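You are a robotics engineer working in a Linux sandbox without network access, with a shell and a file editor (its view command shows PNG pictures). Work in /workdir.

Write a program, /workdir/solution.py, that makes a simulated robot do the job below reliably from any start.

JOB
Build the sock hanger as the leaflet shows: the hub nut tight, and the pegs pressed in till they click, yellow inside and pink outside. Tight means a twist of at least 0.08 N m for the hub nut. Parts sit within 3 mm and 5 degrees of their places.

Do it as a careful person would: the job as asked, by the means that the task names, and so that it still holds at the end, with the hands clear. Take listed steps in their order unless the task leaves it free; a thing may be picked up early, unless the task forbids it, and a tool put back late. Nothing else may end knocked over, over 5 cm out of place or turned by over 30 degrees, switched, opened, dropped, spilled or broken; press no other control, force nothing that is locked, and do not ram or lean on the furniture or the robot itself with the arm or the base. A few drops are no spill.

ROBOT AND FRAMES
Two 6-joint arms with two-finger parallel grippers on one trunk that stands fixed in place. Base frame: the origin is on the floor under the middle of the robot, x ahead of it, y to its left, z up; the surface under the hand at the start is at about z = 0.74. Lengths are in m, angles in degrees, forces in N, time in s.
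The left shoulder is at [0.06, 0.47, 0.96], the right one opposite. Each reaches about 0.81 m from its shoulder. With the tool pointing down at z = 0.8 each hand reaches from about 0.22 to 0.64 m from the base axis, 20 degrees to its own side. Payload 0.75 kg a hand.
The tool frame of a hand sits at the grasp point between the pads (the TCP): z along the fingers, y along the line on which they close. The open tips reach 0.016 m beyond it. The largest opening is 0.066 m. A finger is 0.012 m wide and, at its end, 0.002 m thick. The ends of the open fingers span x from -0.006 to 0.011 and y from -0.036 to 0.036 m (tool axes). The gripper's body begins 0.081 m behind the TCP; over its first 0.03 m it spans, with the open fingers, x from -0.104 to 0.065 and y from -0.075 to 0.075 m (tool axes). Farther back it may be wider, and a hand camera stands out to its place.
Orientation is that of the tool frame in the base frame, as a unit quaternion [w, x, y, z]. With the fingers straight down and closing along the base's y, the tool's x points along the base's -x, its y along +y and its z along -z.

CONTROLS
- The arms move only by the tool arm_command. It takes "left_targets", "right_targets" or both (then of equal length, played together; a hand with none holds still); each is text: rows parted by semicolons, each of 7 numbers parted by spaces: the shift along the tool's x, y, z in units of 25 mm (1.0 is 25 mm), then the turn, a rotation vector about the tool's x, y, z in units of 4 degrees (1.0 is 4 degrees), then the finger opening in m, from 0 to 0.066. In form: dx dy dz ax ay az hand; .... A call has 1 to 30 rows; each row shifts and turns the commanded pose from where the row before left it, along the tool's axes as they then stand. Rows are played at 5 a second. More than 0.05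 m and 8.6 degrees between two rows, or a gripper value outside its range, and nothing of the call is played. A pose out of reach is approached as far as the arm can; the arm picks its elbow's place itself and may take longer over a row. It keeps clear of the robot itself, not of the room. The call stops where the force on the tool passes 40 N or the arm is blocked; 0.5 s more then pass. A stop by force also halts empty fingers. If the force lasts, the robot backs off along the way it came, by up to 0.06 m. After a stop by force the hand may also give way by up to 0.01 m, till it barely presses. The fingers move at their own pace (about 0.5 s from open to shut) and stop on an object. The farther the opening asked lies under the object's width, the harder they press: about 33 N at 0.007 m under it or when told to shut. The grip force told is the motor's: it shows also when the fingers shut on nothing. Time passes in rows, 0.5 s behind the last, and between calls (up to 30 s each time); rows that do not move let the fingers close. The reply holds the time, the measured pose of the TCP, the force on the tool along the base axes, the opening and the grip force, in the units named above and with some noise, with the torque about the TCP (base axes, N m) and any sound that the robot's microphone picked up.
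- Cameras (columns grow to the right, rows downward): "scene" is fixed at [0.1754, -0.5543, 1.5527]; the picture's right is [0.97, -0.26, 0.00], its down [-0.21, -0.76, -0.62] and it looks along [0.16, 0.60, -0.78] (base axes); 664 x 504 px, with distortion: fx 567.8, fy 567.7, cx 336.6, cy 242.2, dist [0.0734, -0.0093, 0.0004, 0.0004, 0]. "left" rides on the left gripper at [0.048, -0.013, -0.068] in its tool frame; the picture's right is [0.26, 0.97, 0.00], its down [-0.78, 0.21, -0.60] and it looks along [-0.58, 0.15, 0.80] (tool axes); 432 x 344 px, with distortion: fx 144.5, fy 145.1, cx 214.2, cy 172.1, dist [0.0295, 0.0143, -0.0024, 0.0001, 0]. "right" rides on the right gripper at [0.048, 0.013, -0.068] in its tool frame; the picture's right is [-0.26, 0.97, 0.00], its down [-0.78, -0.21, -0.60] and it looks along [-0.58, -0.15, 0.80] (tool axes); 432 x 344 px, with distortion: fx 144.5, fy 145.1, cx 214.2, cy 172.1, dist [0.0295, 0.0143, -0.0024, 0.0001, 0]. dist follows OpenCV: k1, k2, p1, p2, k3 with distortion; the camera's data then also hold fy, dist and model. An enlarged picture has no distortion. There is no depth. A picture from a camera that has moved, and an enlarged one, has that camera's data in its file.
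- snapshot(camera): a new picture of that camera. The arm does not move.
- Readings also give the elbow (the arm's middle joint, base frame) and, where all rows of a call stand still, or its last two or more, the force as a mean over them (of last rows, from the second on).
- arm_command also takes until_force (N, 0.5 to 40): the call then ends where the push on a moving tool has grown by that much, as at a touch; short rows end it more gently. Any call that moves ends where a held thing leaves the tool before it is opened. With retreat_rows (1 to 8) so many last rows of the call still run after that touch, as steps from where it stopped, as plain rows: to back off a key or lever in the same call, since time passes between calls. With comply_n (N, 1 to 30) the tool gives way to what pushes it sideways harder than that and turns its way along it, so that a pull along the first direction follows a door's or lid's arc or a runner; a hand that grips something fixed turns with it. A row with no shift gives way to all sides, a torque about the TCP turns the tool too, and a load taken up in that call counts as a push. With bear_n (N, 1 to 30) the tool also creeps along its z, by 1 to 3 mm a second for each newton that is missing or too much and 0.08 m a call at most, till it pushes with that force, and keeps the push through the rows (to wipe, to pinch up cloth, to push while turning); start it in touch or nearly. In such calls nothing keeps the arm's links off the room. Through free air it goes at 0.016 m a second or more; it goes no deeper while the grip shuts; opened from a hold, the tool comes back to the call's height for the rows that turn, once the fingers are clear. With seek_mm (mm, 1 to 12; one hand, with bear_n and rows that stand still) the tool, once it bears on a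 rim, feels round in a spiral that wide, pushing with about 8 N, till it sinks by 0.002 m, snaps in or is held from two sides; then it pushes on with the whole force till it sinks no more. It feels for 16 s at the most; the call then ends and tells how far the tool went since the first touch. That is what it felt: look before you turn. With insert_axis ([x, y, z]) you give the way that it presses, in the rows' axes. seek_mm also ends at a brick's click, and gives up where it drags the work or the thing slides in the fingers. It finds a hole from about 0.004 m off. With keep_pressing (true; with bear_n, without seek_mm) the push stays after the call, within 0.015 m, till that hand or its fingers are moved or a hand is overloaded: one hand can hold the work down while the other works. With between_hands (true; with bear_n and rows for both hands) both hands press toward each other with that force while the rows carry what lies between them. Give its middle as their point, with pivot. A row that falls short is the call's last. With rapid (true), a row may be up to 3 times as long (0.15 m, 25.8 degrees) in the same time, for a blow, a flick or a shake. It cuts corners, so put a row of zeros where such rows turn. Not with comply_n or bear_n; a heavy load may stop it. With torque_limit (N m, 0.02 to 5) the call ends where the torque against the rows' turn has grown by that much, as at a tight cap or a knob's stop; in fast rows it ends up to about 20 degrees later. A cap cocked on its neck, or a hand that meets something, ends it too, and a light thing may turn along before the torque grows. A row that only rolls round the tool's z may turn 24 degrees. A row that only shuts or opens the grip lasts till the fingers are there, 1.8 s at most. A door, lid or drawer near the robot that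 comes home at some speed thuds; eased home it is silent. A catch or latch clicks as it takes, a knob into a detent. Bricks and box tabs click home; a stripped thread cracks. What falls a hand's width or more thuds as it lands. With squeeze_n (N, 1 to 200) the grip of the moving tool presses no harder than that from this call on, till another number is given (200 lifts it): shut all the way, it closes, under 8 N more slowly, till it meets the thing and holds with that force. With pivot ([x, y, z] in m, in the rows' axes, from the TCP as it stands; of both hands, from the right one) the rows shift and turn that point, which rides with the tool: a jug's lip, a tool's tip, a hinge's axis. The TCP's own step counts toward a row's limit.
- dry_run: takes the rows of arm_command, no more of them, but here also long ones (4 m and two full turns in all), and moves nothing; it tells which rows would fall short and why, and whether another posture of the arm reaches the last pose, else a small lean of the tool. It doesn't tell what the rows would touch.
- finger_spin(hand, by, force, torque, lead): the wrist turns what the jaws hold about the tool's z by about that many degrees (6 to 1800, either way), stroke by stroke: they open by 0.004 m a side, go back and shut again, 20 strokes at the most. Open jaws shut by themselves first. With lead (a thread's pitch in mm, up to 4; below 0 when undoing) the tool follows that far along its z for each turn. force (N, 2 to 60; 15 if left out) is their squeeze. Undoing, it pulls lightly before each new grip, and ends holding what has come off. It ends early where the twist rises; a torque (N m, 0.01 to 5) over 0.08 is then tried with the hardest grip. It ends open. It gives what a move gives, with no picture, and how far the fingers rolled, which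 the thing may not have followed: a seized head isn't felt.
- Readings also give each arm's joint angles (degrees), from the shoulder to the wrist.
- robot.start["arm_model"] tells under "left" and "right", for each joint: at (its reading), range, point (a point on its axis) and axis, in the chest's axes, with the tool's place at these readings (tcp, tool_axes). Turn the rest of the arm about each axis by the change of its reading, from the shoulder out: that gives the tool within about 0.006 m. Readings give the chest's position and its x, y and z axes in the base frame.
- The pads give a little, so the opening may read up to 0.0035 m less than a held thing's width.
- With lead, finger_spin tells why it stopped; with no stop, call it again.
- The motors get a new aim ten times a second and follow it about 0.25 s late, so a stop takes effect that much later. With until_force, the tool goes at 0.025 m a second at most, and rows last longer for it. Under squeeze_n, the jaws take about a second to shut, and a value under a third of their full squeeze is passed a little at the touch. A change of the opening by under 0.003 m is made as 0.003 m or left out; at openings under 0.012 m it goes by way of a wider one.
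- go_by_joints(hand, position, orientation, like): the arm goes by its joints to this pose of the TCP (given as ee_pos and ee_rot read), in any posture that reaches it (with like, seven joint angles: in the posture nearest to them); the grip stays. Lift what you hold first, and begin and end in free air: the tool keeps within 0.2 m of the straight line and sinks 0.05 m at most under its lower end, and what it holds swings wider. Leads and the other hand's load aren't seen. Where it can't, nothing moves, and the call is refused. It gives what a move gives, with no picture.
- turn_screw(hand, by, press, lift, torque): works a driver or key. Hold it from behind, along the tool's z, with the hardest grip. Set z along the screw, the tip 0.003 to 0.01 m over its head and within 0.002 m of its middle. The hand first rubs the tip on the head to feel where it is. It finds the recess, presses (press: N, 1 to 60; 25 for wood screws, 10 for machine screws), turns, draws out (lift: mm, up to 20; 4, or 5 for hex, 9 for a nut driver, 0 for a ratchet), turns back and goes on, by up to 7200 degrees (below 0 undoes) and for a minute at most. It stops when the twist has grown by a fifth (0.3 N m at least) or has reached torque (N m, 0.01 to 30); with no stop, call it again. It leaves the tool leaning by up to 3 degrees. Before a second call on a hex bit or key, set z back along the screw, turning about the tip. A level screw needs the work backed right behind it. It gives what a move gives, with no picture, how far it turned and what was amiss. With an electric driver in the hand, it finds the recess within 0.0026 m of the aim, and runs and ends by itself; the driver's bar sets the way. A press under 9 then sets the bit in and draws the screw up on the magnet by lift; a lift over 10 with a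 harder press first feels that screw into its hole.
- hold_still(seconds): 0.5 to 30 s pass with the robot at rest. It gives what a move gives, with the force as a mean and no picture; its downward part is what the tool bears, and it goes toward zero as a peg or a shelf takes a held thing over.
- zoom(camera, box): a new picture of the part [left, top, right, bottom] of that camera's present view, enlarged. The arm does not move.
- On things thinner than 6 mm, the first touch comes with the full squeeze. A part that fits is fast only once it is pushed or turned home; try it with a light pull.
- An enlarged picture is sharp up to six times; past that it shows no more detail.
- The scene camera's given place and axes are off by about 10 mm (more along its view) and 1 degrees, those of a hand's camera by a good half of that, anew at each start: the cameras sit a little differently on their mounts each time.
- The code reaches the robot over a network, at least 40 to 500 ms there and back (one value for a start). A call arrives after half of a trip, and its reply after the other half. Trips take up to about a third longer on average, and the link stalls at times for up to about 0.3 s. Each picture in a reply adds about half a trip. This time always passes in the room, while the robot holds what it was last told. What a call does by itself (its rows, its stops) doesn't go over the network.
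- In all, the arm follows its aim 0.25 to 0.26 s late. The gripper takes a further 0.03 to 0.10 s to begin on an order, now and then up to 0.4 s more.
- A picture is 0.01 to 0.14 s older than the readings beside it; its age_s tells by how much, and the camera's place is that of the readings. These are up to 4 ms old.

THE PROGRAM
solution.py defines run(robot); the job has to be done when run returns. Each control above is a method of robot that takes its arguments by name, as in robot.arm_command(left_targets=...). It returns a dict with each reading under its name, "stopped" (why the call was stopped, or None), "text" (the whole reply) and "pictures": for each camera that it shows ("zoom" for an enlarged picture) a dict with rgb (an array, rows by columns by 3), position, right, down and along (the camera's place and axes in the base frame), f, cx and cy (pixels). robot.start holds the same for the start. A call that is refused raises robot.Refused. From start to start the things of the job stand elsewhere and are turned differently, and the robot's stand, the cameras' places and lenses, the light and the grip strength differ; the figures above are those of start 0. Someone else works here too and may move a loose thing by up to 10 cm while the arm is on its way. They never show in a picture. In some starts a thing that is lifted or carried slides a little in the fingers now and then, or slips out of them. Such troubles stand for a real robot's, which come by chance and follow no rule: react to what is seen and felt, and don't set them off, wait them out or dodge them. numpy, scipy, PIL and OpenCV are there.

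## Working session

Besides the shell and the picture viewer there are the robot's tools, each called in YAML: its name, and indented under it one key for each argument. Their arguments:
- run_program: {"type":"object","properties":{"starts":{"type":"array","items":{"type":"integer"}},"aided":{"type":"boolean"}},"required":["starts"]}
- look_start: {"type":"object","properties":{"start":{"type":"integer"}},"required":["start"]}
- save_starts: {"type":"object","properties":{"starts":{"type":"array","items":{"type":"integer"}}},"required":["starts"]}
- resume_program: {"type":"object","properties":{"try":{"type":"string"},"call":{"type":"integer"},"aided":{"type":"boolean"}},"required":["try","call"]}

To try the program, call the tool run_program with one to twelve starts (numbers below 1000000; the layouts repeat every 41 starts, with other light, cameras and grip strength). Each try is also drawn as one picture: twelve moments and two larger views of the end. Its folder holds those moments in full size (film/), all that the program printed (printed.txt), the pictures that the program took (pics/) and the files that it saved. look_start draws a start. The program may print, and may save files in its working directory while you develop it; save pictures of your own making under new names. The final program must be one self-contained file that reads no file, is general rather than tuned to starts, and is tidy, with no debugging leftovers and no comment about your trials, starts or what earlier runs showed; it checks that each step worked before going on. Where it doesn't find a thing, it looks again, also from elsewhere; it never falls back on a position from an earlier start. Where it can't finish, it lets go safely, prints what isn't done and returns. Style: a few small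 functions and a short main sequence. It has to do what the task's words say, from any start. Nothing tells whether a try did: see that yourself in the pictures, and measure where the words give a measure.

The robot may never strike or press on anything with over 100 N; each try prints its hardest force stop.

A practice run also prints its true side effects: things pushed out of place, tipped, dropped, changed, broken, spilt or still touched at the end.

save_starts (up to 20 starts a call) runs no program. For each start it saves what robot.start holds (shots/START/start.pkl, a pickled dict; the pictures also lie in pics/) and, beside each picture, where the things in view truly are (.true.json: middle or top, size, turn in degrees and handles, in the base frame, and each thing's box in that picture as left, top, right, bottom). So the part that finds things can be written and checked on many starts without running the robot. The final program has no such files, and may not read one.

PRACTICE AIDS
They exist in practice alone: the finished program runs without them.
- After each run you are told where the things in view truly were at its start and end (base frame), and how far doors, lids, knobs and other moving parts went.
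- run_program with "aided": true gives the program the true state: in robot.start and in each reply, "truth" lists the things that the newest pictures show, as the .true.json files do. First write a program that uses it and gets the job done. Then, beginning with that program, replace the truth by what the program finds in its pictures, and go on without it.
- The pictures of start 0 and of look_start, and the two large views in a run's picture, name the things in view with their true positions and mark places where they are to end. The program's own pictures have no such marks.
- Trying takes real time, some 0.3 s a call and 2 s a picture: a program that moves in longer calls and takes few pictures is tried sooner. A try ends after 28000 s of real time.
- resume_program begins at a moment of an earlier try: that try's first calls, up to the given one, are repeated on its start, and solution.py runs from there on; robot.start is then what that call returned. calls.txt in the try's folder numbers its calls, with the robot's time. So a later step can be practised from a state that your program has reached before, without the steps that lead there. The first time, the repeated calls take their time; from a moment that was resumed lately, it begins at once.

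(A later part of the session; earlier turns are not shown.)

View /workdir/dev/a.png

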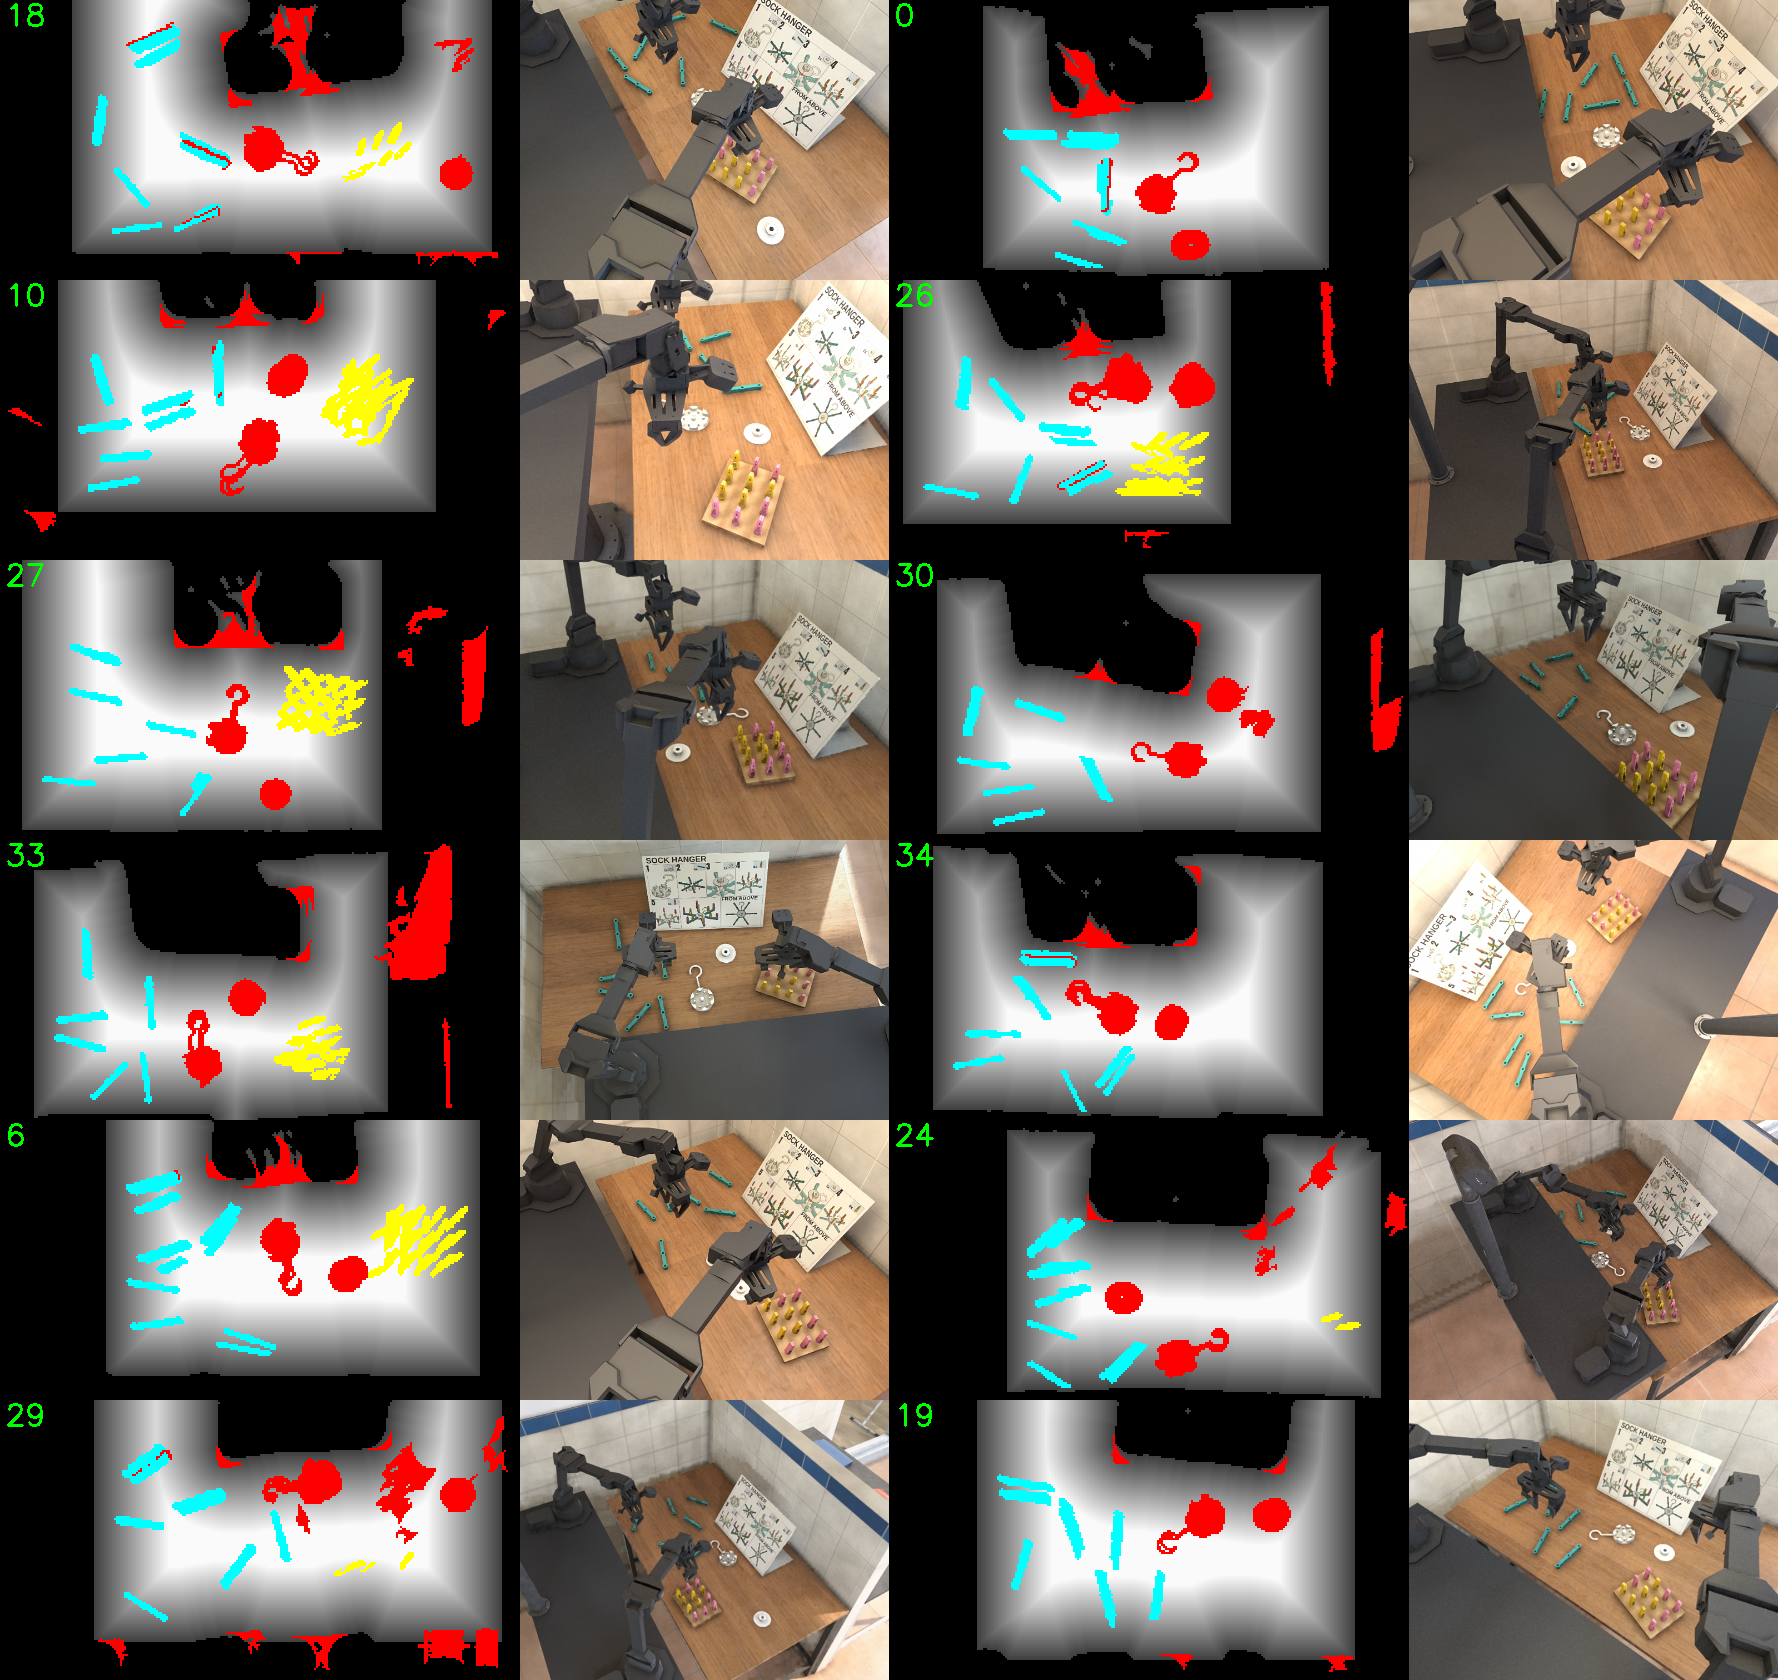

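```bash
cd /workdir; wc -l src/*.py; cat build.sh; cat src/a_geometry.py src/b_vision.py
```

```text
  192 src/a_geometry.py
  165 src/b_vision.py
  227 src/c_hand.py
  186 src/d_things.py
  158 src/e_table.py
  192 src/f_handling.py
  333 src/g_job.py
   71 src/z_debug.py
 1524 total
#!/bin/sh
# usage: build.sh [experiment]   (no argument: the final program)
if [ -z "$1" ]; then cat src/[a-y]_*.py > solution.py; else cat src/[a-y]_*.py $1 src/z_debug.py > solution.py; fi
"""Builds the sock hanger: arms on the hub's pins, the nut on top, then the yellow and the pink pegs.

Lengths are in mm and angles in degrees; a pose is a 4x4 matrix. Parts are found by fitting their
edges in the hand cameras' pictures, and a held part is steered by what one picture shows of it
and of its seat.
"""
import itertools
from collections import namedtuple

import cv2
import numpy as np
from numpy.linalg import inv, norm
from scipy.ndimage import gaussian_filter1d
from scipy.spatial import ConvexHull, cKDTree
from scipy.spatial.transform import Rotation


class Trouble(Exception):
    """A step did not work out."""


# ---------------------------------------------------------------- poses

def rot(vector):
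    return cv2.Rodrigues(np.radians(np.array(vector, float)))[0]


def pose(x=0., y=0., z=0., yaw=0., lean=(0, 0, 0)):
    T = np.eye(4)
    T[:3, :3] = rot(lean) @ rot([0, 0, yaw])
    T[:3, 3] = x, y, z
    return T


def frame(R, position):
    T = pose(*position)
    T[:3, :3] = Rotation.from_matrix(R).as_matrix()
    return T


def carried(T, points):
    return np.asarray(points) @ T[:3, :3].T + T[:3, 3]


def six(T):
    """Shift and rotation vector of a pose."""
    return np.r_[T[:3, 3], np.degrees(Rotation.from_matrix(T[:3, :3]).as_rotvec())]


def wrap(angle, span=360):
    return (angle + span / 2) % span - span / 2


def heading(v):
    return np.degrees(np.arctan2(v[1], v[0]))


def lean_of(T):
    axis = np.cross([0, 0, 1], T[:3, 2])
    return axis / max(norm(axis), 1e-9) * np.degrees(np.arctan2(norm(axis), T[2, 2]))


def yaw_of(T):
    return heading(rot(-lean_of(T)) @ T[:3, 0])


def level(T):
    return pose(*T[:3, 3], yaw_of(T))


def raised(T, height):
    return pose(z=height) @ T


def gap_to(points, others):
    """The distance on the table from each point to the nearest of the others."""
    return cKDTree(np.vstack([others, [9e3] * 3])[:, :2]).query(points[..., :2])[0]


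# ---------------------------------------------------------------- shapes

def ring(radius, z, x=0., y=0., n=24):
    a = np.arange(n) * 2 * np.pi / n
    return np.c_[x + radius * np.cos(a), y + radius * np.sin(a), np.full(n, z)]


def cylinder(radius, z0, z1, x=0., n=24):
    return np.vstack([ring(radius, z0, x, n=n), ring(radius, z1, x, n=n)])


def prism(corners, z0, z1):
    return np.array([(x, y, z) for x, y in corners for z in (z0, z1)], float)


def box(x0, x1, half, z0, z1):
    return prism([(x0, half), (x0, -half), (x1, half), (x1, -half)], z0, z1)


def rod(a, b, radius, z):
    section = ring(radius, 0, n=12)[:, [2, 0, 1]] @ rot([0, 0, heading(np.subtract(b, a))]).T
    return np.vstack([section + (*a, z), section + (*b, z)])


class Shape:
    """Convex solids and flat loops of one colour, with points spaced along their edges."""

    def __init__(self, colour, solids, loops=()):
        self.colour, self.solids = colour, [np.array(s, float) for s in solids]
        self.corners = np.vstack(self.solids)
        self.middle = (self.corners.min(0) + self.corners.max(0)) / 2
        self.radius = norm(self.corners - self.middle, axis=1).max()
        self.planes, lines, up = [], [], np.array([0, 0, 1.])
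        for k, solid in enumerate(self.solids):
            hull = ConvexHull(solid)
            self.planes.append(np.unique(hull.equations.round(5), axis=0))
            for i, (corners, neighbours) in enumerate(zip(hull.simplices, hull.neighbors)):
                for j, other in enumerate(neighbours):
                    n1, n2 = hull.equations[i, :3], hull.equations[other, :3]
                    if other > i and n1 @ n2 < .9999:
                        lines.append((*solid[np.delete(corners, j)], n1, n2, k))
        lines += [(a, b, up, up, -1) for loop in loops for a, b in zip(loop, np.roll(loop, 1, 0))]
        rows = []
        for a, b, n1, n2, k in lines:
            n = max(1, round(norm(b - a) / 1.5))
            rows += [[*(a + t * (b - a)), *(b - a) / norm(b - a), *n1, *n2, k] for t in (np.arange(n) + .5) / n]
        rows = np.array(rows)
        for k, planes in enumerate(self.planes):
            inside = (rows[:, :3] @ planes[:, :3].T + planes[:, 3]).max(1) < .05
            rows = rows[~inside | (rows[:, 12] == k) | (rows[:, 12] < 0)]
        self.points, self.tangents, self.n1, self.n2 = np.split(rows[:, :12], 4, 1)
        self.crease = ((self.n1 * self.n2).sum(1) < .8) | (rows[:, 12] < 0)

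    def hides(self, points, eye, margin):
        rays, hidden = eye - points, np.zeros(len(points), bool)
        near = norm(np.cross(rays, self.middle - points), axis=1) < (self.radius + 1) * norm(rays, axis=1)
        for planes in self.planes if near.any() else ():
            rate = rays[near] @ planes[:, :3].T
            t = (margin - points[near] @ planes[:, :3].T - planes[:, 3]) / np.where(abs(rate) < 1e-9, 1e-9, rate)
            hidden[near] |= np.where(rate < 0, t, 0).max(1).clip(0) < np.where(rate >= 0, t, 1).min(1).clip(None, 1)
        return hidden

    def visible(self, T, others):
        """The edge points that a camera sees; all poses are in the camera's frame."""
        eye = inv(T)[:3, 3]
        front1, front2 = (((eye - self.points) * n).sum(1) > 0 for n in (self.n1, self.n2))
        seen = np.flatnonzero((self.crease & (front1 | front2)) | (front1 != front2))
        seen = seen[~self.hides(self.points[seen], eye, -.15)]
        for shape, place in others:
            seen = seen[~shape.hides(carried(inv(place) @ T, self.points[seen]), inv(place)[:3, 3], .7)]
        return seen


def finger(y, heights):
    """Points of a finger with its pad at y, in the hand frame: origin between the tips, z toward the wrist, x toward the camera."""
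    return np.array([(x, y + np.copysign(out * z, y), z) for z in heights for x, out in (
        (5.1 + .275 * z, .128), (5.1 + .192 * z, .433), (0, .433), (-5.1 - .345 * z, .09), (-5.1 - .345 * z, .433))])


def fingers(gap, length):
    return Shape('dark', [finger(side * abs(gap) / 2, (.01, length)) for side in (1., -1.)])


WEDGE = prism([(42.85, 0), (40.35, 12.65), (31.2, 3.25), (31.2, -3.25), (40.35, -12.65)], 3, 15.6)
HOOK = [(43, 0), (87, 0)] + [carried(pose(112, 0, 0, a), [22, 0, 0])[:2] for a in range(-150, 130, 38)]
SEATS = [pose(yaw=30 + 60 * k) @ pose(28) for k in range(6)]
HUB = Shape('white', [cylinder(43, 0, 3, n=48), cylinder(7.9, 3, 15.8), cylinder(5.9, 15.8, 29.3)]
            + [rod(a, b, 3.3, 3) for a, b in zip(HOOK, HOOK[1:])]
            + [carried(pose(yaw=60 * k), WEDGE) for k in range(6)]
            + [carried(seat, cylinder(3.5, 3, 13.9)) for seat in SEATS])
HOLES = {'yellow': pose(55, 0, 17.3), 'pink': pose(110, 0, 17.3)}
ARM = Shape('teal', [cylinder(8.4, 3.7, 15.5), cylinder(8.7, 0, 15.5, 55), cylinder(8.7, 0, 15.5, 110),
                     box(0, 19.5, 5.85, 3.7, 15.5), box(18.5, 110, 5.85, 0, 15.5)],
            [ring(3.8, 15.5), ring(4.7, 15.5, 55), ring(4.7, 15.5, 110), prism([(19, -5), (19, 5)], 15.5, 15.5)[::2]])
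NUT = Shape('white', [cylinder(37.6, 1.4, 4, n=48)], [ring(6.15, 19), ring(14.4, 19)])
PEG_LEVELS = [box(-x, x, 6, z, z) for x, z in ((8.9, 4.8), (6.1, 32.5), (6.5, 48.5), (3.5, 62.4))]
PEGS = {colour: Shape(colour, [cylinder(9, 0, 4.8), np.vstack(PEG_LEVELS[:2]), np.vstack(PEG_LEVELS[1:])]) for colour in HOLES}
SLOTS = [pose(x, y) for x in (-50, 0, 50) for y in (-69, -23, 23, 69)]
BOARD_TOP, NUT_HOME = 17.6, 15.6
PLATE = Shape('wood', [box(-72, 72, 91, 0, BOARD_TOP)], [ring(3.5, BOARD_TOP, *slot[:2, 3]) for slot in SLOTS])


class Part:
    """A shape placed in a model or on a parent part. give weighs how firmly its six freedoms are tied to its home."""

    def __init__(self, shape, home=np.eye(4), give=None, parent=None):
        self.shape, self.home, self.give, self.parent = shape, home, give, parent
        self.place, self.match, self.fast = home, 0., False

    def in_model(self):
        return self.parent.place @ self.place if self.parent else self.place


# ---------------------------------------------------------------- pictures

TINTS = 'teal', 'yellow', 'pink'


def read(image, at):
    at = at.clip(-9, 9999).astype(np.float32)
    return cv2.remap(image.astype(np.float32, copy=False), at[..., 0], at[..., 1], cv2.INTER_LINEAR, borderMode=cv2.BORDER_REPLICATE)


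class Picture:
    """A picture without distortion, with its colours sorted against that of the wooden table."""

    def __init__(self, data, eye, wood):
        self.eye, self.f, self.centre = eye, data['f'], np.array([data['cx'], data['cy']])
        self.image = cv2.GaussianBlur(data['rgb'].astype(np.float32), (0, 0), .7)
        self.size = np.array(self.image.shape[1::-1])
        log = np.log(cv2.GaussianBlur(self.image, (0, 0), .8) + 8)
        a, b, bright = log[..., 1] - log[..., 0], log[..., 2] - log[..., 1], self.image.max(2)
        if wood is None:
            brown = (a > -.55) & (a < -.17) & (b > -.55) & (b < -.17) & (bright > 70)
            wood = (np.median(a[brown]), np.median(b[brown])) if brown.mean() > .02 else (-.3, -.36)
        self.wood, a, b = wood, a - wood[0], b - wood[1]
        teal = a > .47
        dark = (bright < 100) & ~teal & (a + b > .2) & (a > .05)
        pink, yellow = (b - a > .3) & (a < .08), (b < -.25) & ~teal
        self.masks = dict(teal=teal, dark=dark, white=(a + b > .3) & (a > .12) & ~teal & ~dark,
                          pink=pink, yellow=yellow, peg=pink | yellow)
        self.tints = cv2.GaussianBlur(np.dstack([self.masks[colour] for colour in TINTS]).astype(np.float32), (0, 0), .8)

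    def pixels(self, points):
        return self.centre + self.f * points[..., :2] / np.maximum(points[..., 2:], 1)

    def sample(self, image, points, outside=0.):
        """The image's values where these points of the base frame appear."""
        at = self.pixels(carried(inv(self.eye), points)).clip(-9, 9999).astype(np.float32)
        return cv2.remap(image.astype(np.float32), at[..., 0], at[..., 1], cv2.INTER_LINEAR, borderValue=outside)

    def outline(self, placed, shrink=1):
        out = np.zeros(self.size[::-1] // shrink, np.uint8)
        for shape, T in placed:
            for solid in shape.solids:
                corners = ((self.pixels(carried(T, solid)) + .5) / shrink - .5).clip(-2000, 2000)
                cv2.fillConvexPoly(out, cv2.convexHull((corners * 8).astype(np.int32)), 1, shift=3)
        return out

    def normals(self, points, tangents):
        at = self.pixels(points)
        along = self.pixels(points + .1 * tangents) - at
        return at, along[:, ::-1] * (-1, 1) / (norm(along, axis=1)[:, None] + 1e-12)

    def rims(self, placed, seen):
        """For each model point on the rim of a coloured patch: its colour's number, signed by the side it lies on."""
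        out = []
        bodies = [self.outline([(shape, T) for shape, T in placed if shape.colour == colour]) for colour in TINTS]
        for (shape, T), i in zip(placed, seen):
            out.append(np.zeros(len(i), int))
            if shape.colour in TINTS and len(i):
                k = TINTS.index(shape.colour)
                at, normal = self.normals(carried(T, shape.points[i]), shape.tangents[i] @ T[:3, :3].T)
                sides = read(bodies[k], at[:, None] + normal[:, None] * [[-2], [2]])
                out[-1] = (k + 1) * (sides[:, 0] - sides[:, 1]).round().astype(int)
        return out

    def edges(self, points, tangents, rims, reach):
        """For each model point: its normal in the picture, the nearest edge along that, and the edge's weight."""
        at, normal = self.normals(points, tangents)
        steps = np.arange(-reach - 2, reach + 2.1, .5)
        grid = at[:, None] + steps[:, None] * normal[:, None]
        profile = sum(read(self.image, grid + side * normal[:, None, ::-1] * (1, -1)) for side in (-1, 0, 1)) / 3
        slope, steps = norm(profile[:, 2:] - profile[:, :-2], axis=2), steps[2:-2]
        before, peak, after = slope[:, :-2], slope[:, 1:-1], slope[:, 2:]
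        score = ((peak > before) & (peak >= after) & (peak > 4)) * np.sqrt(peak.clip(0, 60)) * np.exp(-.75 * (steps / reach) ** 2)
        tint = read(self.tints, grid)[np.arange(len(at)), :, abs(rims) - 1] * np.sign(rims)[:, None]
        score *= 1 + 4 * (tint[:, :-4] - tint[:, 4:]).clip(0)
        best = np.arange(len(at)), score.argmax(1)
        before, peak, after, found = before[best], peak[best], after[best], score[best] > 0
        offset = steps[best[1]] + .25 * (before - after) / np.minimum(before - 2 * peak + after, -1e-6)
        return normal, (at * normal).sum(1) + np.where(found, offset, 0), found * peak.clip(0, 30) / 30 * np.where(rims, 2, 1)

    def shows(self, points):
        at = self.pixels(points)
        return (at > 2).all(1) & (at < self.size - 3).all(1) & (points[:, 2] > 10)


def search(picture, parts, guesses, reach, blockers, shrink=3):
    """Slides the model's outline over the patches of its colours. Returns the poses, the best first."""
    parts = [part for part in parts if part.shape is not PLATE]
    colours = {'peg' if part.shape.colour in PEGS else part.shape.colour for part in parts}
    field = np.any([picture.masks[colour] for colour in colours], 0) * 2. - 1
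    if 'dark' not in colours:
        field[picture.masks['dark'] | (picture.outline(blockers) > 0)] = 0
    w, h = picture.size // shrink
    field = cv2.resize(field[:h * shrink, :w * shrink].astype(np.float32), (int(w), int(h)), interpolation=cv2.INTER_AREA)
    centre, found = np.mean([carried(part.in_model(), part.shape.middle) for part in parts], 0), []
    for T in guesses:
        T, scale = T.copy(), picture.f / max(carried(T, centre)[2], 20) / shrink
        for span in (int(reach * scale) + 1, max(2, int(reach * scale / 3))):
            body = picture.outline([(part.shape, T @ part.in_model()) for part in parts], shrink).astype(np.float32)
            template = body - 2 * cv2.GaussianBlur(body, (0, 0), 3 * scale) * (1 - body)
            _, score, _, (u, v) = cv2.minMaxLoc(cv2.matchTemplate(np.pad(field, span), template, cv2.TM_CCORR))
            middle = carried(T, centre)
            ray = middle / middle[2] + np.array([u - span, v - span, 0]) * shrink / picture.f
            T[:3, 3] += ray * (middle @ T[:3, 2]) / (ray @ T[:3, 2]) - middle
        found.append((score / (norm(template) + 1), T))
    return [T for _, T in sorted(found, key=lambda entry: -entry[0])]


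def track(picture, parts, T, blockers, give, rest, enough):
    """Fits the model's edges to the picture's. Returns its pose, the share of edges that match, and the parts' places."""
    def in_model():
        return [place if k < 0 else places[k] @ place for k, place in zip(parents, places)]

    places, parents = [part.place for part in parts], np.array([parts.index(part.parent) if part.parent else -1 for part in parts])
    ties = np.concatenate([np.zeros(6) + give] + [part.give or [1e6] * 6 for part in parts])
    for turn, reach in enumerate((14, 10, 8, 6, 5, 3, 2, 2)):
        placed = [(part.shape, T @ P) for part, P in zip(parts, in_model())]
        if turn % 2 == 0:
            seen = [shape.visible(P, placed[:k] + placed[k + 1:] + blockers) for k, (shape, P) in enumerate(placed)]
            seen = [i[picture.shows(carried(P, shape.points[i]))] for i, (shape, P) in zip(seen, placed)]
            rims = np.concatenate(picture.rims(placed, seen))
        owner = np.repeat(np.arange(len(parts)), [len(i) for i in seen])
        if len(owner) < 20:
            return T, 0., places, [0.] * len(parts)
        own = [part.shape.points[i] for part, i in zip(parts, seen)]
        normal, target, strength = picture.edges(
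            np.vstack([carried(P, points) for (_, P), points in zip(placed, own)]),
            np.vstack([shape.tangents[i] @ P[:3, :3].T for (shape, P), i in zip(placed, seen)]), rims, reach)
        for step in range(4):
            model = np.vstack([carried(P, points) for P, points in zip(in_model(), own)])
            X = carried(T, model)
            error = target - (picture.pixels(X) * normal).sum(1)
            weight = strength / (1 + (4 * error / reach) ** 2) ** (2 if step else 1)
            pull = picture.f / X[:, 2:] * np.c_[normal, -(normal * X[:, :2]).sum(1) / X[:, 2]] @ T[:3, :3]
            J = np.zeros((len(X), len(ties)))
            J[:, :6] = np.c_[pull, np.radians(np.cross(model, pull))]
            strain = [six(inv(T) @ rest)] + [np.zeros(6)] * len(parts)
            for k, (part, P) in enumerate(zip(parts, in_model())):
                if part.give:
                    rides = (owner == k) | (parents[owner] == k)
                    local = pull[rides] @ P[:3, :3]
                    J[rides, 6 * k + 6:6 * k + 12] = np.c_[local, np.radians(np.cross(carried(inv(P), model[rides]), local))]
                    strain[k + 1] = six(inv(places[k]) @ part.home)
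            damping = np.tile([1, 1, 1, .3, .3, .3], len(parts) + 1) * reach / 2
            change = np.linalg.solve(J.T @ (J * weight[:, None]) + np.diag(ties + damping),
                                     J.T @ (weight * error) + ties * np.concatenate(strain))
            T, *places = [P @ pose(*d[:3], lean=d[3:]) for P, d in zip([T] + places, change.reshape(-1, 6))]
    good = (abs(error) < 1) & (strength > 0)
    return T, good.sum() / max(enough, len(good)), places, [good[owner == k].mean() if len(i) > 30 else np.nan for k, i in enumerate(seen)]


def fit(picture, parts, guesses, blockers=(), reach=0, give=0, rest=None, enough=0):
    """The model's pose in the base frame and how well it matches; loose parts get their new places."""
    view = inv(picture.eye)
    blockers, starts = [(shape, view @ T) for shape, T in blockers], [view @ T for T in guesses]
    if reach:
        scaled = [frame(T[:3, :3], T[:3, 3] * scale) for T in starts for scale in (.92, 1, 1.08)]
        starts = starts[:1] + search(picture, parts, scaled, reach, blockers)[:3 if len(guesses) == 1 else 5]
    fits = [track(picture, parts, T, blockers, give, T if rest is None else view @ rest, enough) for T in starts]
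    T, match, places, matches = max(fits, key=lambda result: result[1])
    for part, place, part.match in zip(parts, places, matches):
        part.place = place
    return picture.eye @ T, match
```

```bash
cd /workdir; cat src/c_hand.py src/d_things.py
```

```text
# ---------------------------------------------------------------- hands

ON_AXIS = pose(3.6)
TIP = ON_AXIS @ pose(z=16, lean=(180, 0, 0))
BODY = np.array([(x, y, 97) for x in np.linspace(-104, 65, 5) for y in np.linspace(-75, 75, 5)] + [(48, 0, 72)])
TABLE, STAND = 740., 245.
LINK, STIFFNESS = 302, 200e3


class Hand:
    """One arm. Its poses are those of the hand frame, corrected for the tilt that its readings miss."""
    reply = None

    def __init__(self, robot, side):
        self.robot, self.side, self.sign = robot, side, 1 if side == 'left' else -1
        self.shoulder = np.array([60., 470 * self.sign, 960])
        self.gap, self.tilt, self.wood = 66, np.eye(3), None
        self.held, self.origin, self.clicked = None, None, False
        data = robot.start['pictures'][side]
        self.f, self.centre = data['f'], np.array([data['cx'], data['cy']])
        self.size = np.array(data['rgb'].shape[1::-1])
        Hand.reply = robot.start
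        self.camera = inv(self.at()) @ frame(np.c_[data['right'], data['down'], data['along']],
                                             1000 * np.array(data['position']))

    def call(self, name, **arguments):
        try:
            reply = getattr(self.robot, name)(**arguments)
        except self.robot.Refused as refusal:
            raise Trouble(f'the robot refused a call ({refusal})')
        self.clicked |= 'snap' in reply['text']
        return reply

    def read(self, name):
        return np.array(Hand.reply[f'{self.side}_{name}'])

    def width(self):
        return 1000 * float(self.read('finger_gap'))

    def load(self):
        return self.read('contact_force')[2]

    def bearing(self, T):
        return heading(T[:3, 3] - self.shoulder)

    def distance(self, points):
        return norm(np.asarray(points)[..., :2] - self.shoulder[:2], axis=-1)

    def toil(self, points, spread=0):
        """How hard it is to work straight down within this distance of these places."""
        return (abs(self.distance(points) - 420) + spread - 125).clip(0) + (STAND + spread - points[..., 0]).clip(0)

    def roll(self, T):
        return wrap(yaw_of(T) - self.bearing(T) - 180)

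    def skew(self, T):
        Z = rot([0, 0, self.bearing(T)])
        return Z @ self.tilt @ Z.T

    def at(self):
        T = frame(Rotation.from_quat(np.roll(self.read('ee_rot'), -1)).as_matrix(), 1000 * self.read('ee_pos'))
        return frame(self.skew(T) @ T[:3, :3], T[:3, 3]) @ TIP

    def as_read(self, T):
        tool = T @ inv(TIP)
        tool[:3, :3] = self.skew(tool).T @ tool[:3, :3]
        return tool

    def straighten(self, T):
        """Learns the hand's tilt from a thing that lies flat on the table, and returns that thing's pose anew."""
        before = self.at()
        Z = rot([0, 0, self.bearing(before)])
        self.tilt = Z.T @ rot(-lean_of(T)) @ Z @ self.tilt
        return level(self.at() @ inv(before) @ T)

    def wrist(self, T):
        return carried(self.as_read(T), [0, 0, -200]) - self.shoulder

    def stretch(self, T):
        """How far the arm has to reach out for this pose; it ends at 606 and gets unsteady before that."""
        x, y, z = self.wrist(T)
        return max(norm([x, y, z]), LINK + norm([np.hypot(x, y) - LINK, min(z - 47, 0)]))

    def leaned(self, T, lean):
        """The pose with its wrist tipped toward the shoulder or, for a negative lean, away from the robot's stand."""
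        return frame(rot(rot([0, 0, self.bearing(T) * (lean > 0)]) @ [0, -lean, 0]) @ T[:3, :3], T[:3, 3])

    def viewpoint(self, T, distance):
        """A pose that has this place in view. The hand leans to keep the arm bent, and to look past the robot's stand."""
        far, near = np.clip((self.distance(T[:3, 3]) - 530) / 7, 0, 45), np.clip((330 - T[0, 3]) / 4, 0, 30)
        return self.leaned(pose(*T[:2, 3], TABLE, self.bearing(T)), far - near) @ pose(-60, 0, distance + 1.3 * far, 180)

    def strained(self, force, T=None):
        """The pose to ask for so that the soft joints press straight down by this much more."""
        T = self.at() if T is None else T
        half = self.wrist(T) / 2
        up = np.cross(np.cross(half, [0, 0, 1]), half)
        elbow = self.shoulder + half + up / norm(up) * np.sqrt(max(0, LINK ** 2 - half @ half))
        for joint in (elbow, self.shoulder):
            bend = np.degrees(np.cross(T[:3, 3] - joint, [0, 0, -force]) / STIFFNESS)
            T = pose(*joint, lean=bend) @ pose(*-joint) @ T
        return T

    def rows(self, goals, step, swing=8):
        """Steps in the tool's own axes that lead through the goals; the wrist rolls the way that avoids its stop."""
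        poses = [self.at()]
        for goal in goals:
            start = poses[-1]
            turn = np.clip(self.roll(goal), -172, 172) + self.bearing(goal) - self.roll(start) - self.bearing(start)
            tip = lean_of(goal) - lean_of(start)
            n = int(np.ceil(max(1, norm((goal - start)[:3, 3]) / step, (abs(turn) + norm(tip)) / swing)))
            poses += [pose(*(start + t * (goal - start))[:3, 3], yaw_of(start) + t * turn, lean_of(start) + t * tip)
                      for t in np.arange(1, n + 1) / n]
        tools = [self.as_read(T) for T in poses]
        return [six(inv(a) @ b) for a, b in zip(tools, tools[1:])]

    def targets(self, rows, gap):
        return {f'{self.side}_targets': ';'.join(
            ' '.join(f'{v:.4f}' for v in (*row[:3] / 25, *row[3:] / 4, gap / 1000)) for row in rows)}

    def can_reach(self, T, gap):
        return 'every row is in reach' in self.call('dry_run', **self.targets(self.rows([T], 999, 90), gap))['text']

    def play(self, rows, **options):
        """False if the call was stopped."""
        for i in range(0, len(rows), 30):
            Hand.reply = self.call('arm_command', **self.targets(rows[i:i + 30], self.gap), **options)
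            if Hand.reply['stopped']:
                return False
        return True

    def move(self, *goals, step=30):
        return self.play(self.rows(goals, step))

    def travel(self, goal, clear=125):
        """Goes to the goal over the tops of the things on the table."""
        for _ in range(3):
            ends = [self.at(), goal]
            over = [raised(T, max(0, TABLE + clear - T[2, 3])) for T in ends]
            over = [pose(*rot([0, 0, self.bearing(T)]) @ [min(0, 570 - self.stretch(T)), 0, 0]) @ T for T in over]
            if self.move(*over * int(norm((ends[1] - ends[0])[:2, 3]) > 25), goal):
                return
        raise Trouble(f'the {self.side} arm is blocked')

    def land(self, goal, rise=16):
        """Comes down on the goal, always from the same side, so that the joints' friction acts alike each time."""
        aside = pose(*rot([0, 0, self.bearing(goal)]) @ [3, 7, rise + 2])
        self.move(aside @ goal, raised(goal, rise), goal, step=4)

    def press(self, force):
        """Presses down until a click is heard or the force is reached."""
        for _ in range(int(force / 2) + 2):
            if self.clicked or self.load() > force or not self.move(self.strained(min(3, 38 - self.load())), step=4):
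                return

    def unload(self):
        for _ in range(4):
            if self.load() > 3:
                self.move(self.strained(-.8 * self.load()), step=5)

    def lift(self, height):
        """Takes up the joints' friction first, so that the hand rises straight."""
        self.unload()
        start = self.at()
        for _ in range(5):
            if self.at()[2, 3] < start[2, 3] + .7:
                self.move(self.strained(-3), step=5)
        self.move(raised(start, min(height, 14)), step=4)
        if height > 14:
            self.move(raised(start, height), step=12)

    def grip(self, gap):
        self.gap = gap
        self.play([np.zeros(6)] * 2)

    def let_go(self, rise):
        self.unload()
        self.grip(min(66, self.width() + 18))
        self.held = None
        self.lift(rise)

    def look(self, points=None):
        """A picture enlarged to these points, or the whole view, taken once the hand is at rest."""
        for _ in range(8):
            before, Hand.reply = self.at(), self.call('hold_still', seconds=.5)
            if norm((self.at() - before)[:3, 3]) < 1.5:
                break
        corners = np.r_[0, 0, self.size]
        if points is not None:
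            X = carried(inv(self.at() @ self.camera), points)
            at = (self.centre + self.f * X[:, :2] / X[:, 2:].clip(10)).clip(0, self.size)
            half = self.size * np.clip((np.ptp(at, axis=0) / self.size).max(), .17, 1) / 2
            middle = ((at.min(0) + at.max(0)) / 2).clip(half, self.size - half)
            corners = np.r_[middle - half, middle + half]
        reply = self.call('zoom', camera=self.side, box=[int(round(v)) for v in corners])
        Hand.reply = {**Hand.reply, **reply}
        picture = Picture(reply['pictures']['zoom'], self.at() @ self.camera, self.wood)
        self.wood = picture.wood
        return picture

    def blockers(self):
        held = [(self.held.shape, self.at() @ self.held.place)] if self.held else []
        return [(fingers(self.width(), 70), self.at())] + held

    def find_fingers(self):
        """Measures where the camera really sits, from the outline of the fingers. False if they do not show."""
        self.grip(62)
        picture = self.look(carried(self.at(), box(-20, 20, 50, -10, 20)))
        picture.image = picture.image.max(2, keepdims=True).repeat(3, 2).clip(75, 135) * 2
        T, match = fit(picture, [Part(fingers(self.width(), 30))], [self.at()], reach=22, give=[0, 0, 0, 300, 300, 300])
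        found = match > .35 and norm((T - self.at())[:3, 3]) < 25
        if found:
            self.camera = inv(T) @ picture.eye
        return found

    def find_held(self, picture):
        """Measures how the held part sits between the fingers."""
        held, here = self.held, self.at()
        for reach in (0, 8):
            T, held.match = fit(picture, [Part(held.shape)], [here @ held.place], self.blockers()[:1], reach,
                                held.give, here @ held.home, 100)
            if held.match > .8:
                break
        if held.match > .45:
            held.place = inv(here) @ T


# ---------------------------------------------------------------- things

FLAT, FREE, NEARBY, GRIPPED = [0, 0, 0, 200, 200, 0], [0, 0, 0, 3, 3, 0], [0, 0, 8, 4, 4, 0], [0, 20, 0, 30, 1, 30]
SWINGS, SCREWED = [2e3] * 5 + [0], [2e3, 2e3, 0, 2e3, 2e3, 2e3]
STANDS, SNAPPED = [60, 60, 600, 60, 60, 2], [600, 600, 600, 60, 60, 2]
SPINE = np.array([(x, 0, 8) for x in range(0, 111, 10)])


def turns(step, span=360):
    return [pose(yaw=yaw) for yaw in range(0, span, step)]


class Thing:
    """A model that lies on the table, and where it was seen last."""
    give, least, sure, enough = FLAT, .48, .6, 150

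    def __init__(self, name, parts, colour=None, area=0, turns=()):
        self.name, self.parts, self.colour, self.area = name, parts, colour, area
        self.searches = [(35, turns), (110, turns)]
        self.pose, self.match, self.seen_by, self.beside = None, 0., None, []

    def where(self, part):
        return self.pose @ part.in_model()

    def outline(self, margin=0, part=None):
        points = np.vstack([carried(self.where(p), p.shape.points[::2]) for p in ([part] if part else self.parts)])
        return np.vstack([points + shift for shift in ring(margin, 0, n=4)]) if margin else points

    def radius(self):
        return norm((self.outline() - self.pose[:3, 3])[:, :2], axis=1).max()

    def pegs(self, colours=tuple(PEGS)):
        return [part for part in self.parts if part.shape.colour in colours]

    def possible(self, picture, T):
        return abs(T[2, 3] - TABLE) < 40 and norm(lean_of(T)) < 16

    def refit(self, hand, picture, reach=0, moves=(pose(),), give=FLAT, least=0):
        """Moves the model to where the picture shows it. False if it does not show there."""
        guesses, places = [self.pose @ move for move in moves], [part.place for part in self.parts]
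        T, self.match = fit(picture, self.parts, guesses, hand.blockers() + self.beside, reach, give, None, self.enough)
        if self.match < max(least, self.least) or not self.possible(picture, T):
            for part, place in zip(self.parts, places):
                part.place = place
            return False
        self.pose = hand.straighten(T) if give is FREE else level(T)
        return True

    def focus(self, hand, picture, part, reach=0):
        """Refits to a close picture of this part."""
        return self.refit(hand, picture, reach)

    def search(self, hand):
        """Looks for the thing round its last place, then closely. False if it is not there."""
        picture = hand.look(self.outline(120))
        found = any(self.refit(hand, picture, reach, moves, self.give, self.sure) for reach, moves in self.searches)
        return found and self.confirm(hand, hand.look(self.outline(12)))

    def confirm(self, hand, picture):
        return self.refit(hand, picture, give=self.give, least=self.sure - .05)


class Arm(Thing):
    """A loose arm. Its two ends look nearly alike."""
    least, enough = .55, 220

    def __init__(self, hanger):
        super().__init__('arm', [Part(ARM, pose(-55))], 'teal', 2300, turns(12, 180))
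        self.beside, self.seated = [(ARM, hanger.where(arm)) for arm in hanger.arms], hanger.spokes()

    def possible(self, picture, T):
        return super().possible(picture, T) and gap_to(carried(T @ pose(-55), SPINE), self.seated).mean() > 18

    def confirm(self, hand, picture):
        return self.refit(hand, picture, moves=turns(180), least=.6)


class Nut(Thing):
    """The loose nut. It has few edges, so it also has to show as a white disc."""
    least, sure = .38, .45

    def __init__(self):
        super().__init__('nut', [Part(NUT)], 'white', 5000, turns(360))

    def possible(self, picture, T):
        inside, around = (picture.sample(picture.masks['white'], carried(T, ring(r, 4))[None]).mean() for r in (28, 48))
        return super().possible(picture, T) and inside - around > .4


class Hanger(Thing):
    """The hub with all that has been put on it."""
    give = FREE

    def __init__(self):
        super().__init__('hub', [Part(HUB)], 'white', 7500, turns(12))

    @property
    def arms(self):
        return [part for part in self.parts if part.shape is ARM]

    @property
    def handle(self):
        """The part by which it is carried: the nut once that is on, else the hub."""
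        return next((part for part in self.parts if part.shape is NUT), self.parts[0])

    def free_seats(self):
        return [seat for seat in SEATS if not any(arm.home is seat for arm in self.arms)]

    def free_arms(self, colour):
        return [arm for arm in self.arms if not any(peg.parent is arm for peg in self.pegs([colour]))]

    def swings(self):
        return np.array([yaw_of(inv(arm.home) @ arm.place) for arm in self.arms])

    def spokes(self):
        return np.reshape([carried(self.where(arm), SPINE) for arm in self.arms], (-1, 3))

    def refit(self, hand, picture, reach=0, moves=(pose(),), give=FLAT, least=0):
        before, places = self.pose, [part.place for part in self.parts]
        if len(moves) > 1:
            guesses = [before @ move for move in moves]
            self.pose, reach = level(fit(picture, self.parts, guesses, hand.blockers(), reach, FLAT, None, self.enough)[0]), 0
            self.find_hook(picture)
            self.find_swings(picture)
        if super().refit(hand, picture, reach, give=give, least=least):
            for arm, swing in zip(self.arms, self.swings()):
                arm.place = arm.home @ pose(yaw=np.clip(swing, -15, 15))
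            return True
        self.pose = before
        for part, place in zip(self.parts, places):
            part.place = place
        return False

    def focus(self, hand, picture, part, reach=0):
        """An arm that bears a peg is fitted on its own, as a close picture of its end shows little of the hub."""
        arm = part.parent or part
        pegs = [peg for peg in self.pegs() if peg.parent is arm]
        if not pegs:
            return self.refit(hand, picture, reach)
        end, stem = arm.place @ HOLES['pink'], Part(ARM, inv(HOLES['pink']))
        branch = Thing('arm', [stem] + [Part(peg.shape, peg.home @ pose(yaw=yaw_of(peg.place)), SNAPPED, stem) for peg in pegs])
        branch.pose = self.pose @ end
        branch.beside = [(other.shape, self.where(other)) for other in self.parts if other not in [arm] + pegs]
        found = branch.refit(hand, picture, reach, give=NEARBY)
        self.pose, self.match = level(branch.pose @ inv(end)), branch.match
        return found

    def find_hook(self, picture):
        hook = np.array([(x, 0, 3) for x in range(50, 90, 5)] + [(x, y, 3) for x, y in HOOK[1:]])
        turned = np.array([carried(self.pose @ pose(yaw=yaw), hook) for yaw in range(360)])
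        shares = gaussian_filter1d(picture.sample(picture.masks['white'], turned).mean(1), 1.5, mode='wrap')
        if shares.max() > .3:
            self.pose = self.pose @ pose(yaw=shares.argmax())

    def find_swings(self, picture):
        coloured = picture.masks['teal'] | picture.masks['peg']
        strip = np.array([[(x, y, 15.5) for x in range(20, 116, 4)] for y in (-4, 0, 4)])
        for arm in self.arms:
            places = [arm.place] + [arm.home @ pose(yaw=swing) for swing in range(-16, 17, 2)]
            shares = [picture.sample(coloured, carried(self.pose @ place, strip)).mean() for place in places]
            if max(shares) > shares[0] + .1:
                arm.place = places[np.argmax(shares)]


class Board(Thing):
    """The board with the pegs that still stand in it."""
    give = FREE

    def __init__(self):
        pegs = [Part(peg, raised(slot, BOARD_TOP), STANDS) for slot, peg in zip(SLOTS, itertools.cycle(PEGS.values()))]
        super().__init__('peg board', [Part(PLATE)] + pegs, 'peg', 1e5, turns(10))
        self.searches.insert(0, (25, turns(360)))

    def confirm(self, hand, picture):
        """Makes sure that the model is no row of slots off, and tells the pegs' colours: the pinkest ones are pink."""
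        def pinkness(peg):
            body = picture.outline([(peg.shape, inv(picture.eye) @ self.where(peg))]) > 0
            return (picture.masks['pink'][body].sum() - picture.masks['yellow'][body].sum()) / (body.sum() + 1)

        rows = [pose(x, y) for x in (0, -50, 50) for y in (0, -46, 46)]
        if not self.refit(hand, picture, 0, rows, FREE, self.sure):
            return False
        yellow = len(self.pegs(['yellow']))
        for rank, peg in enumerate(sorted(self.pegs(), key=pinkness)):
            peg.shape = PEGS['yellow' if rank < yellow else 'pink']
        return True
```

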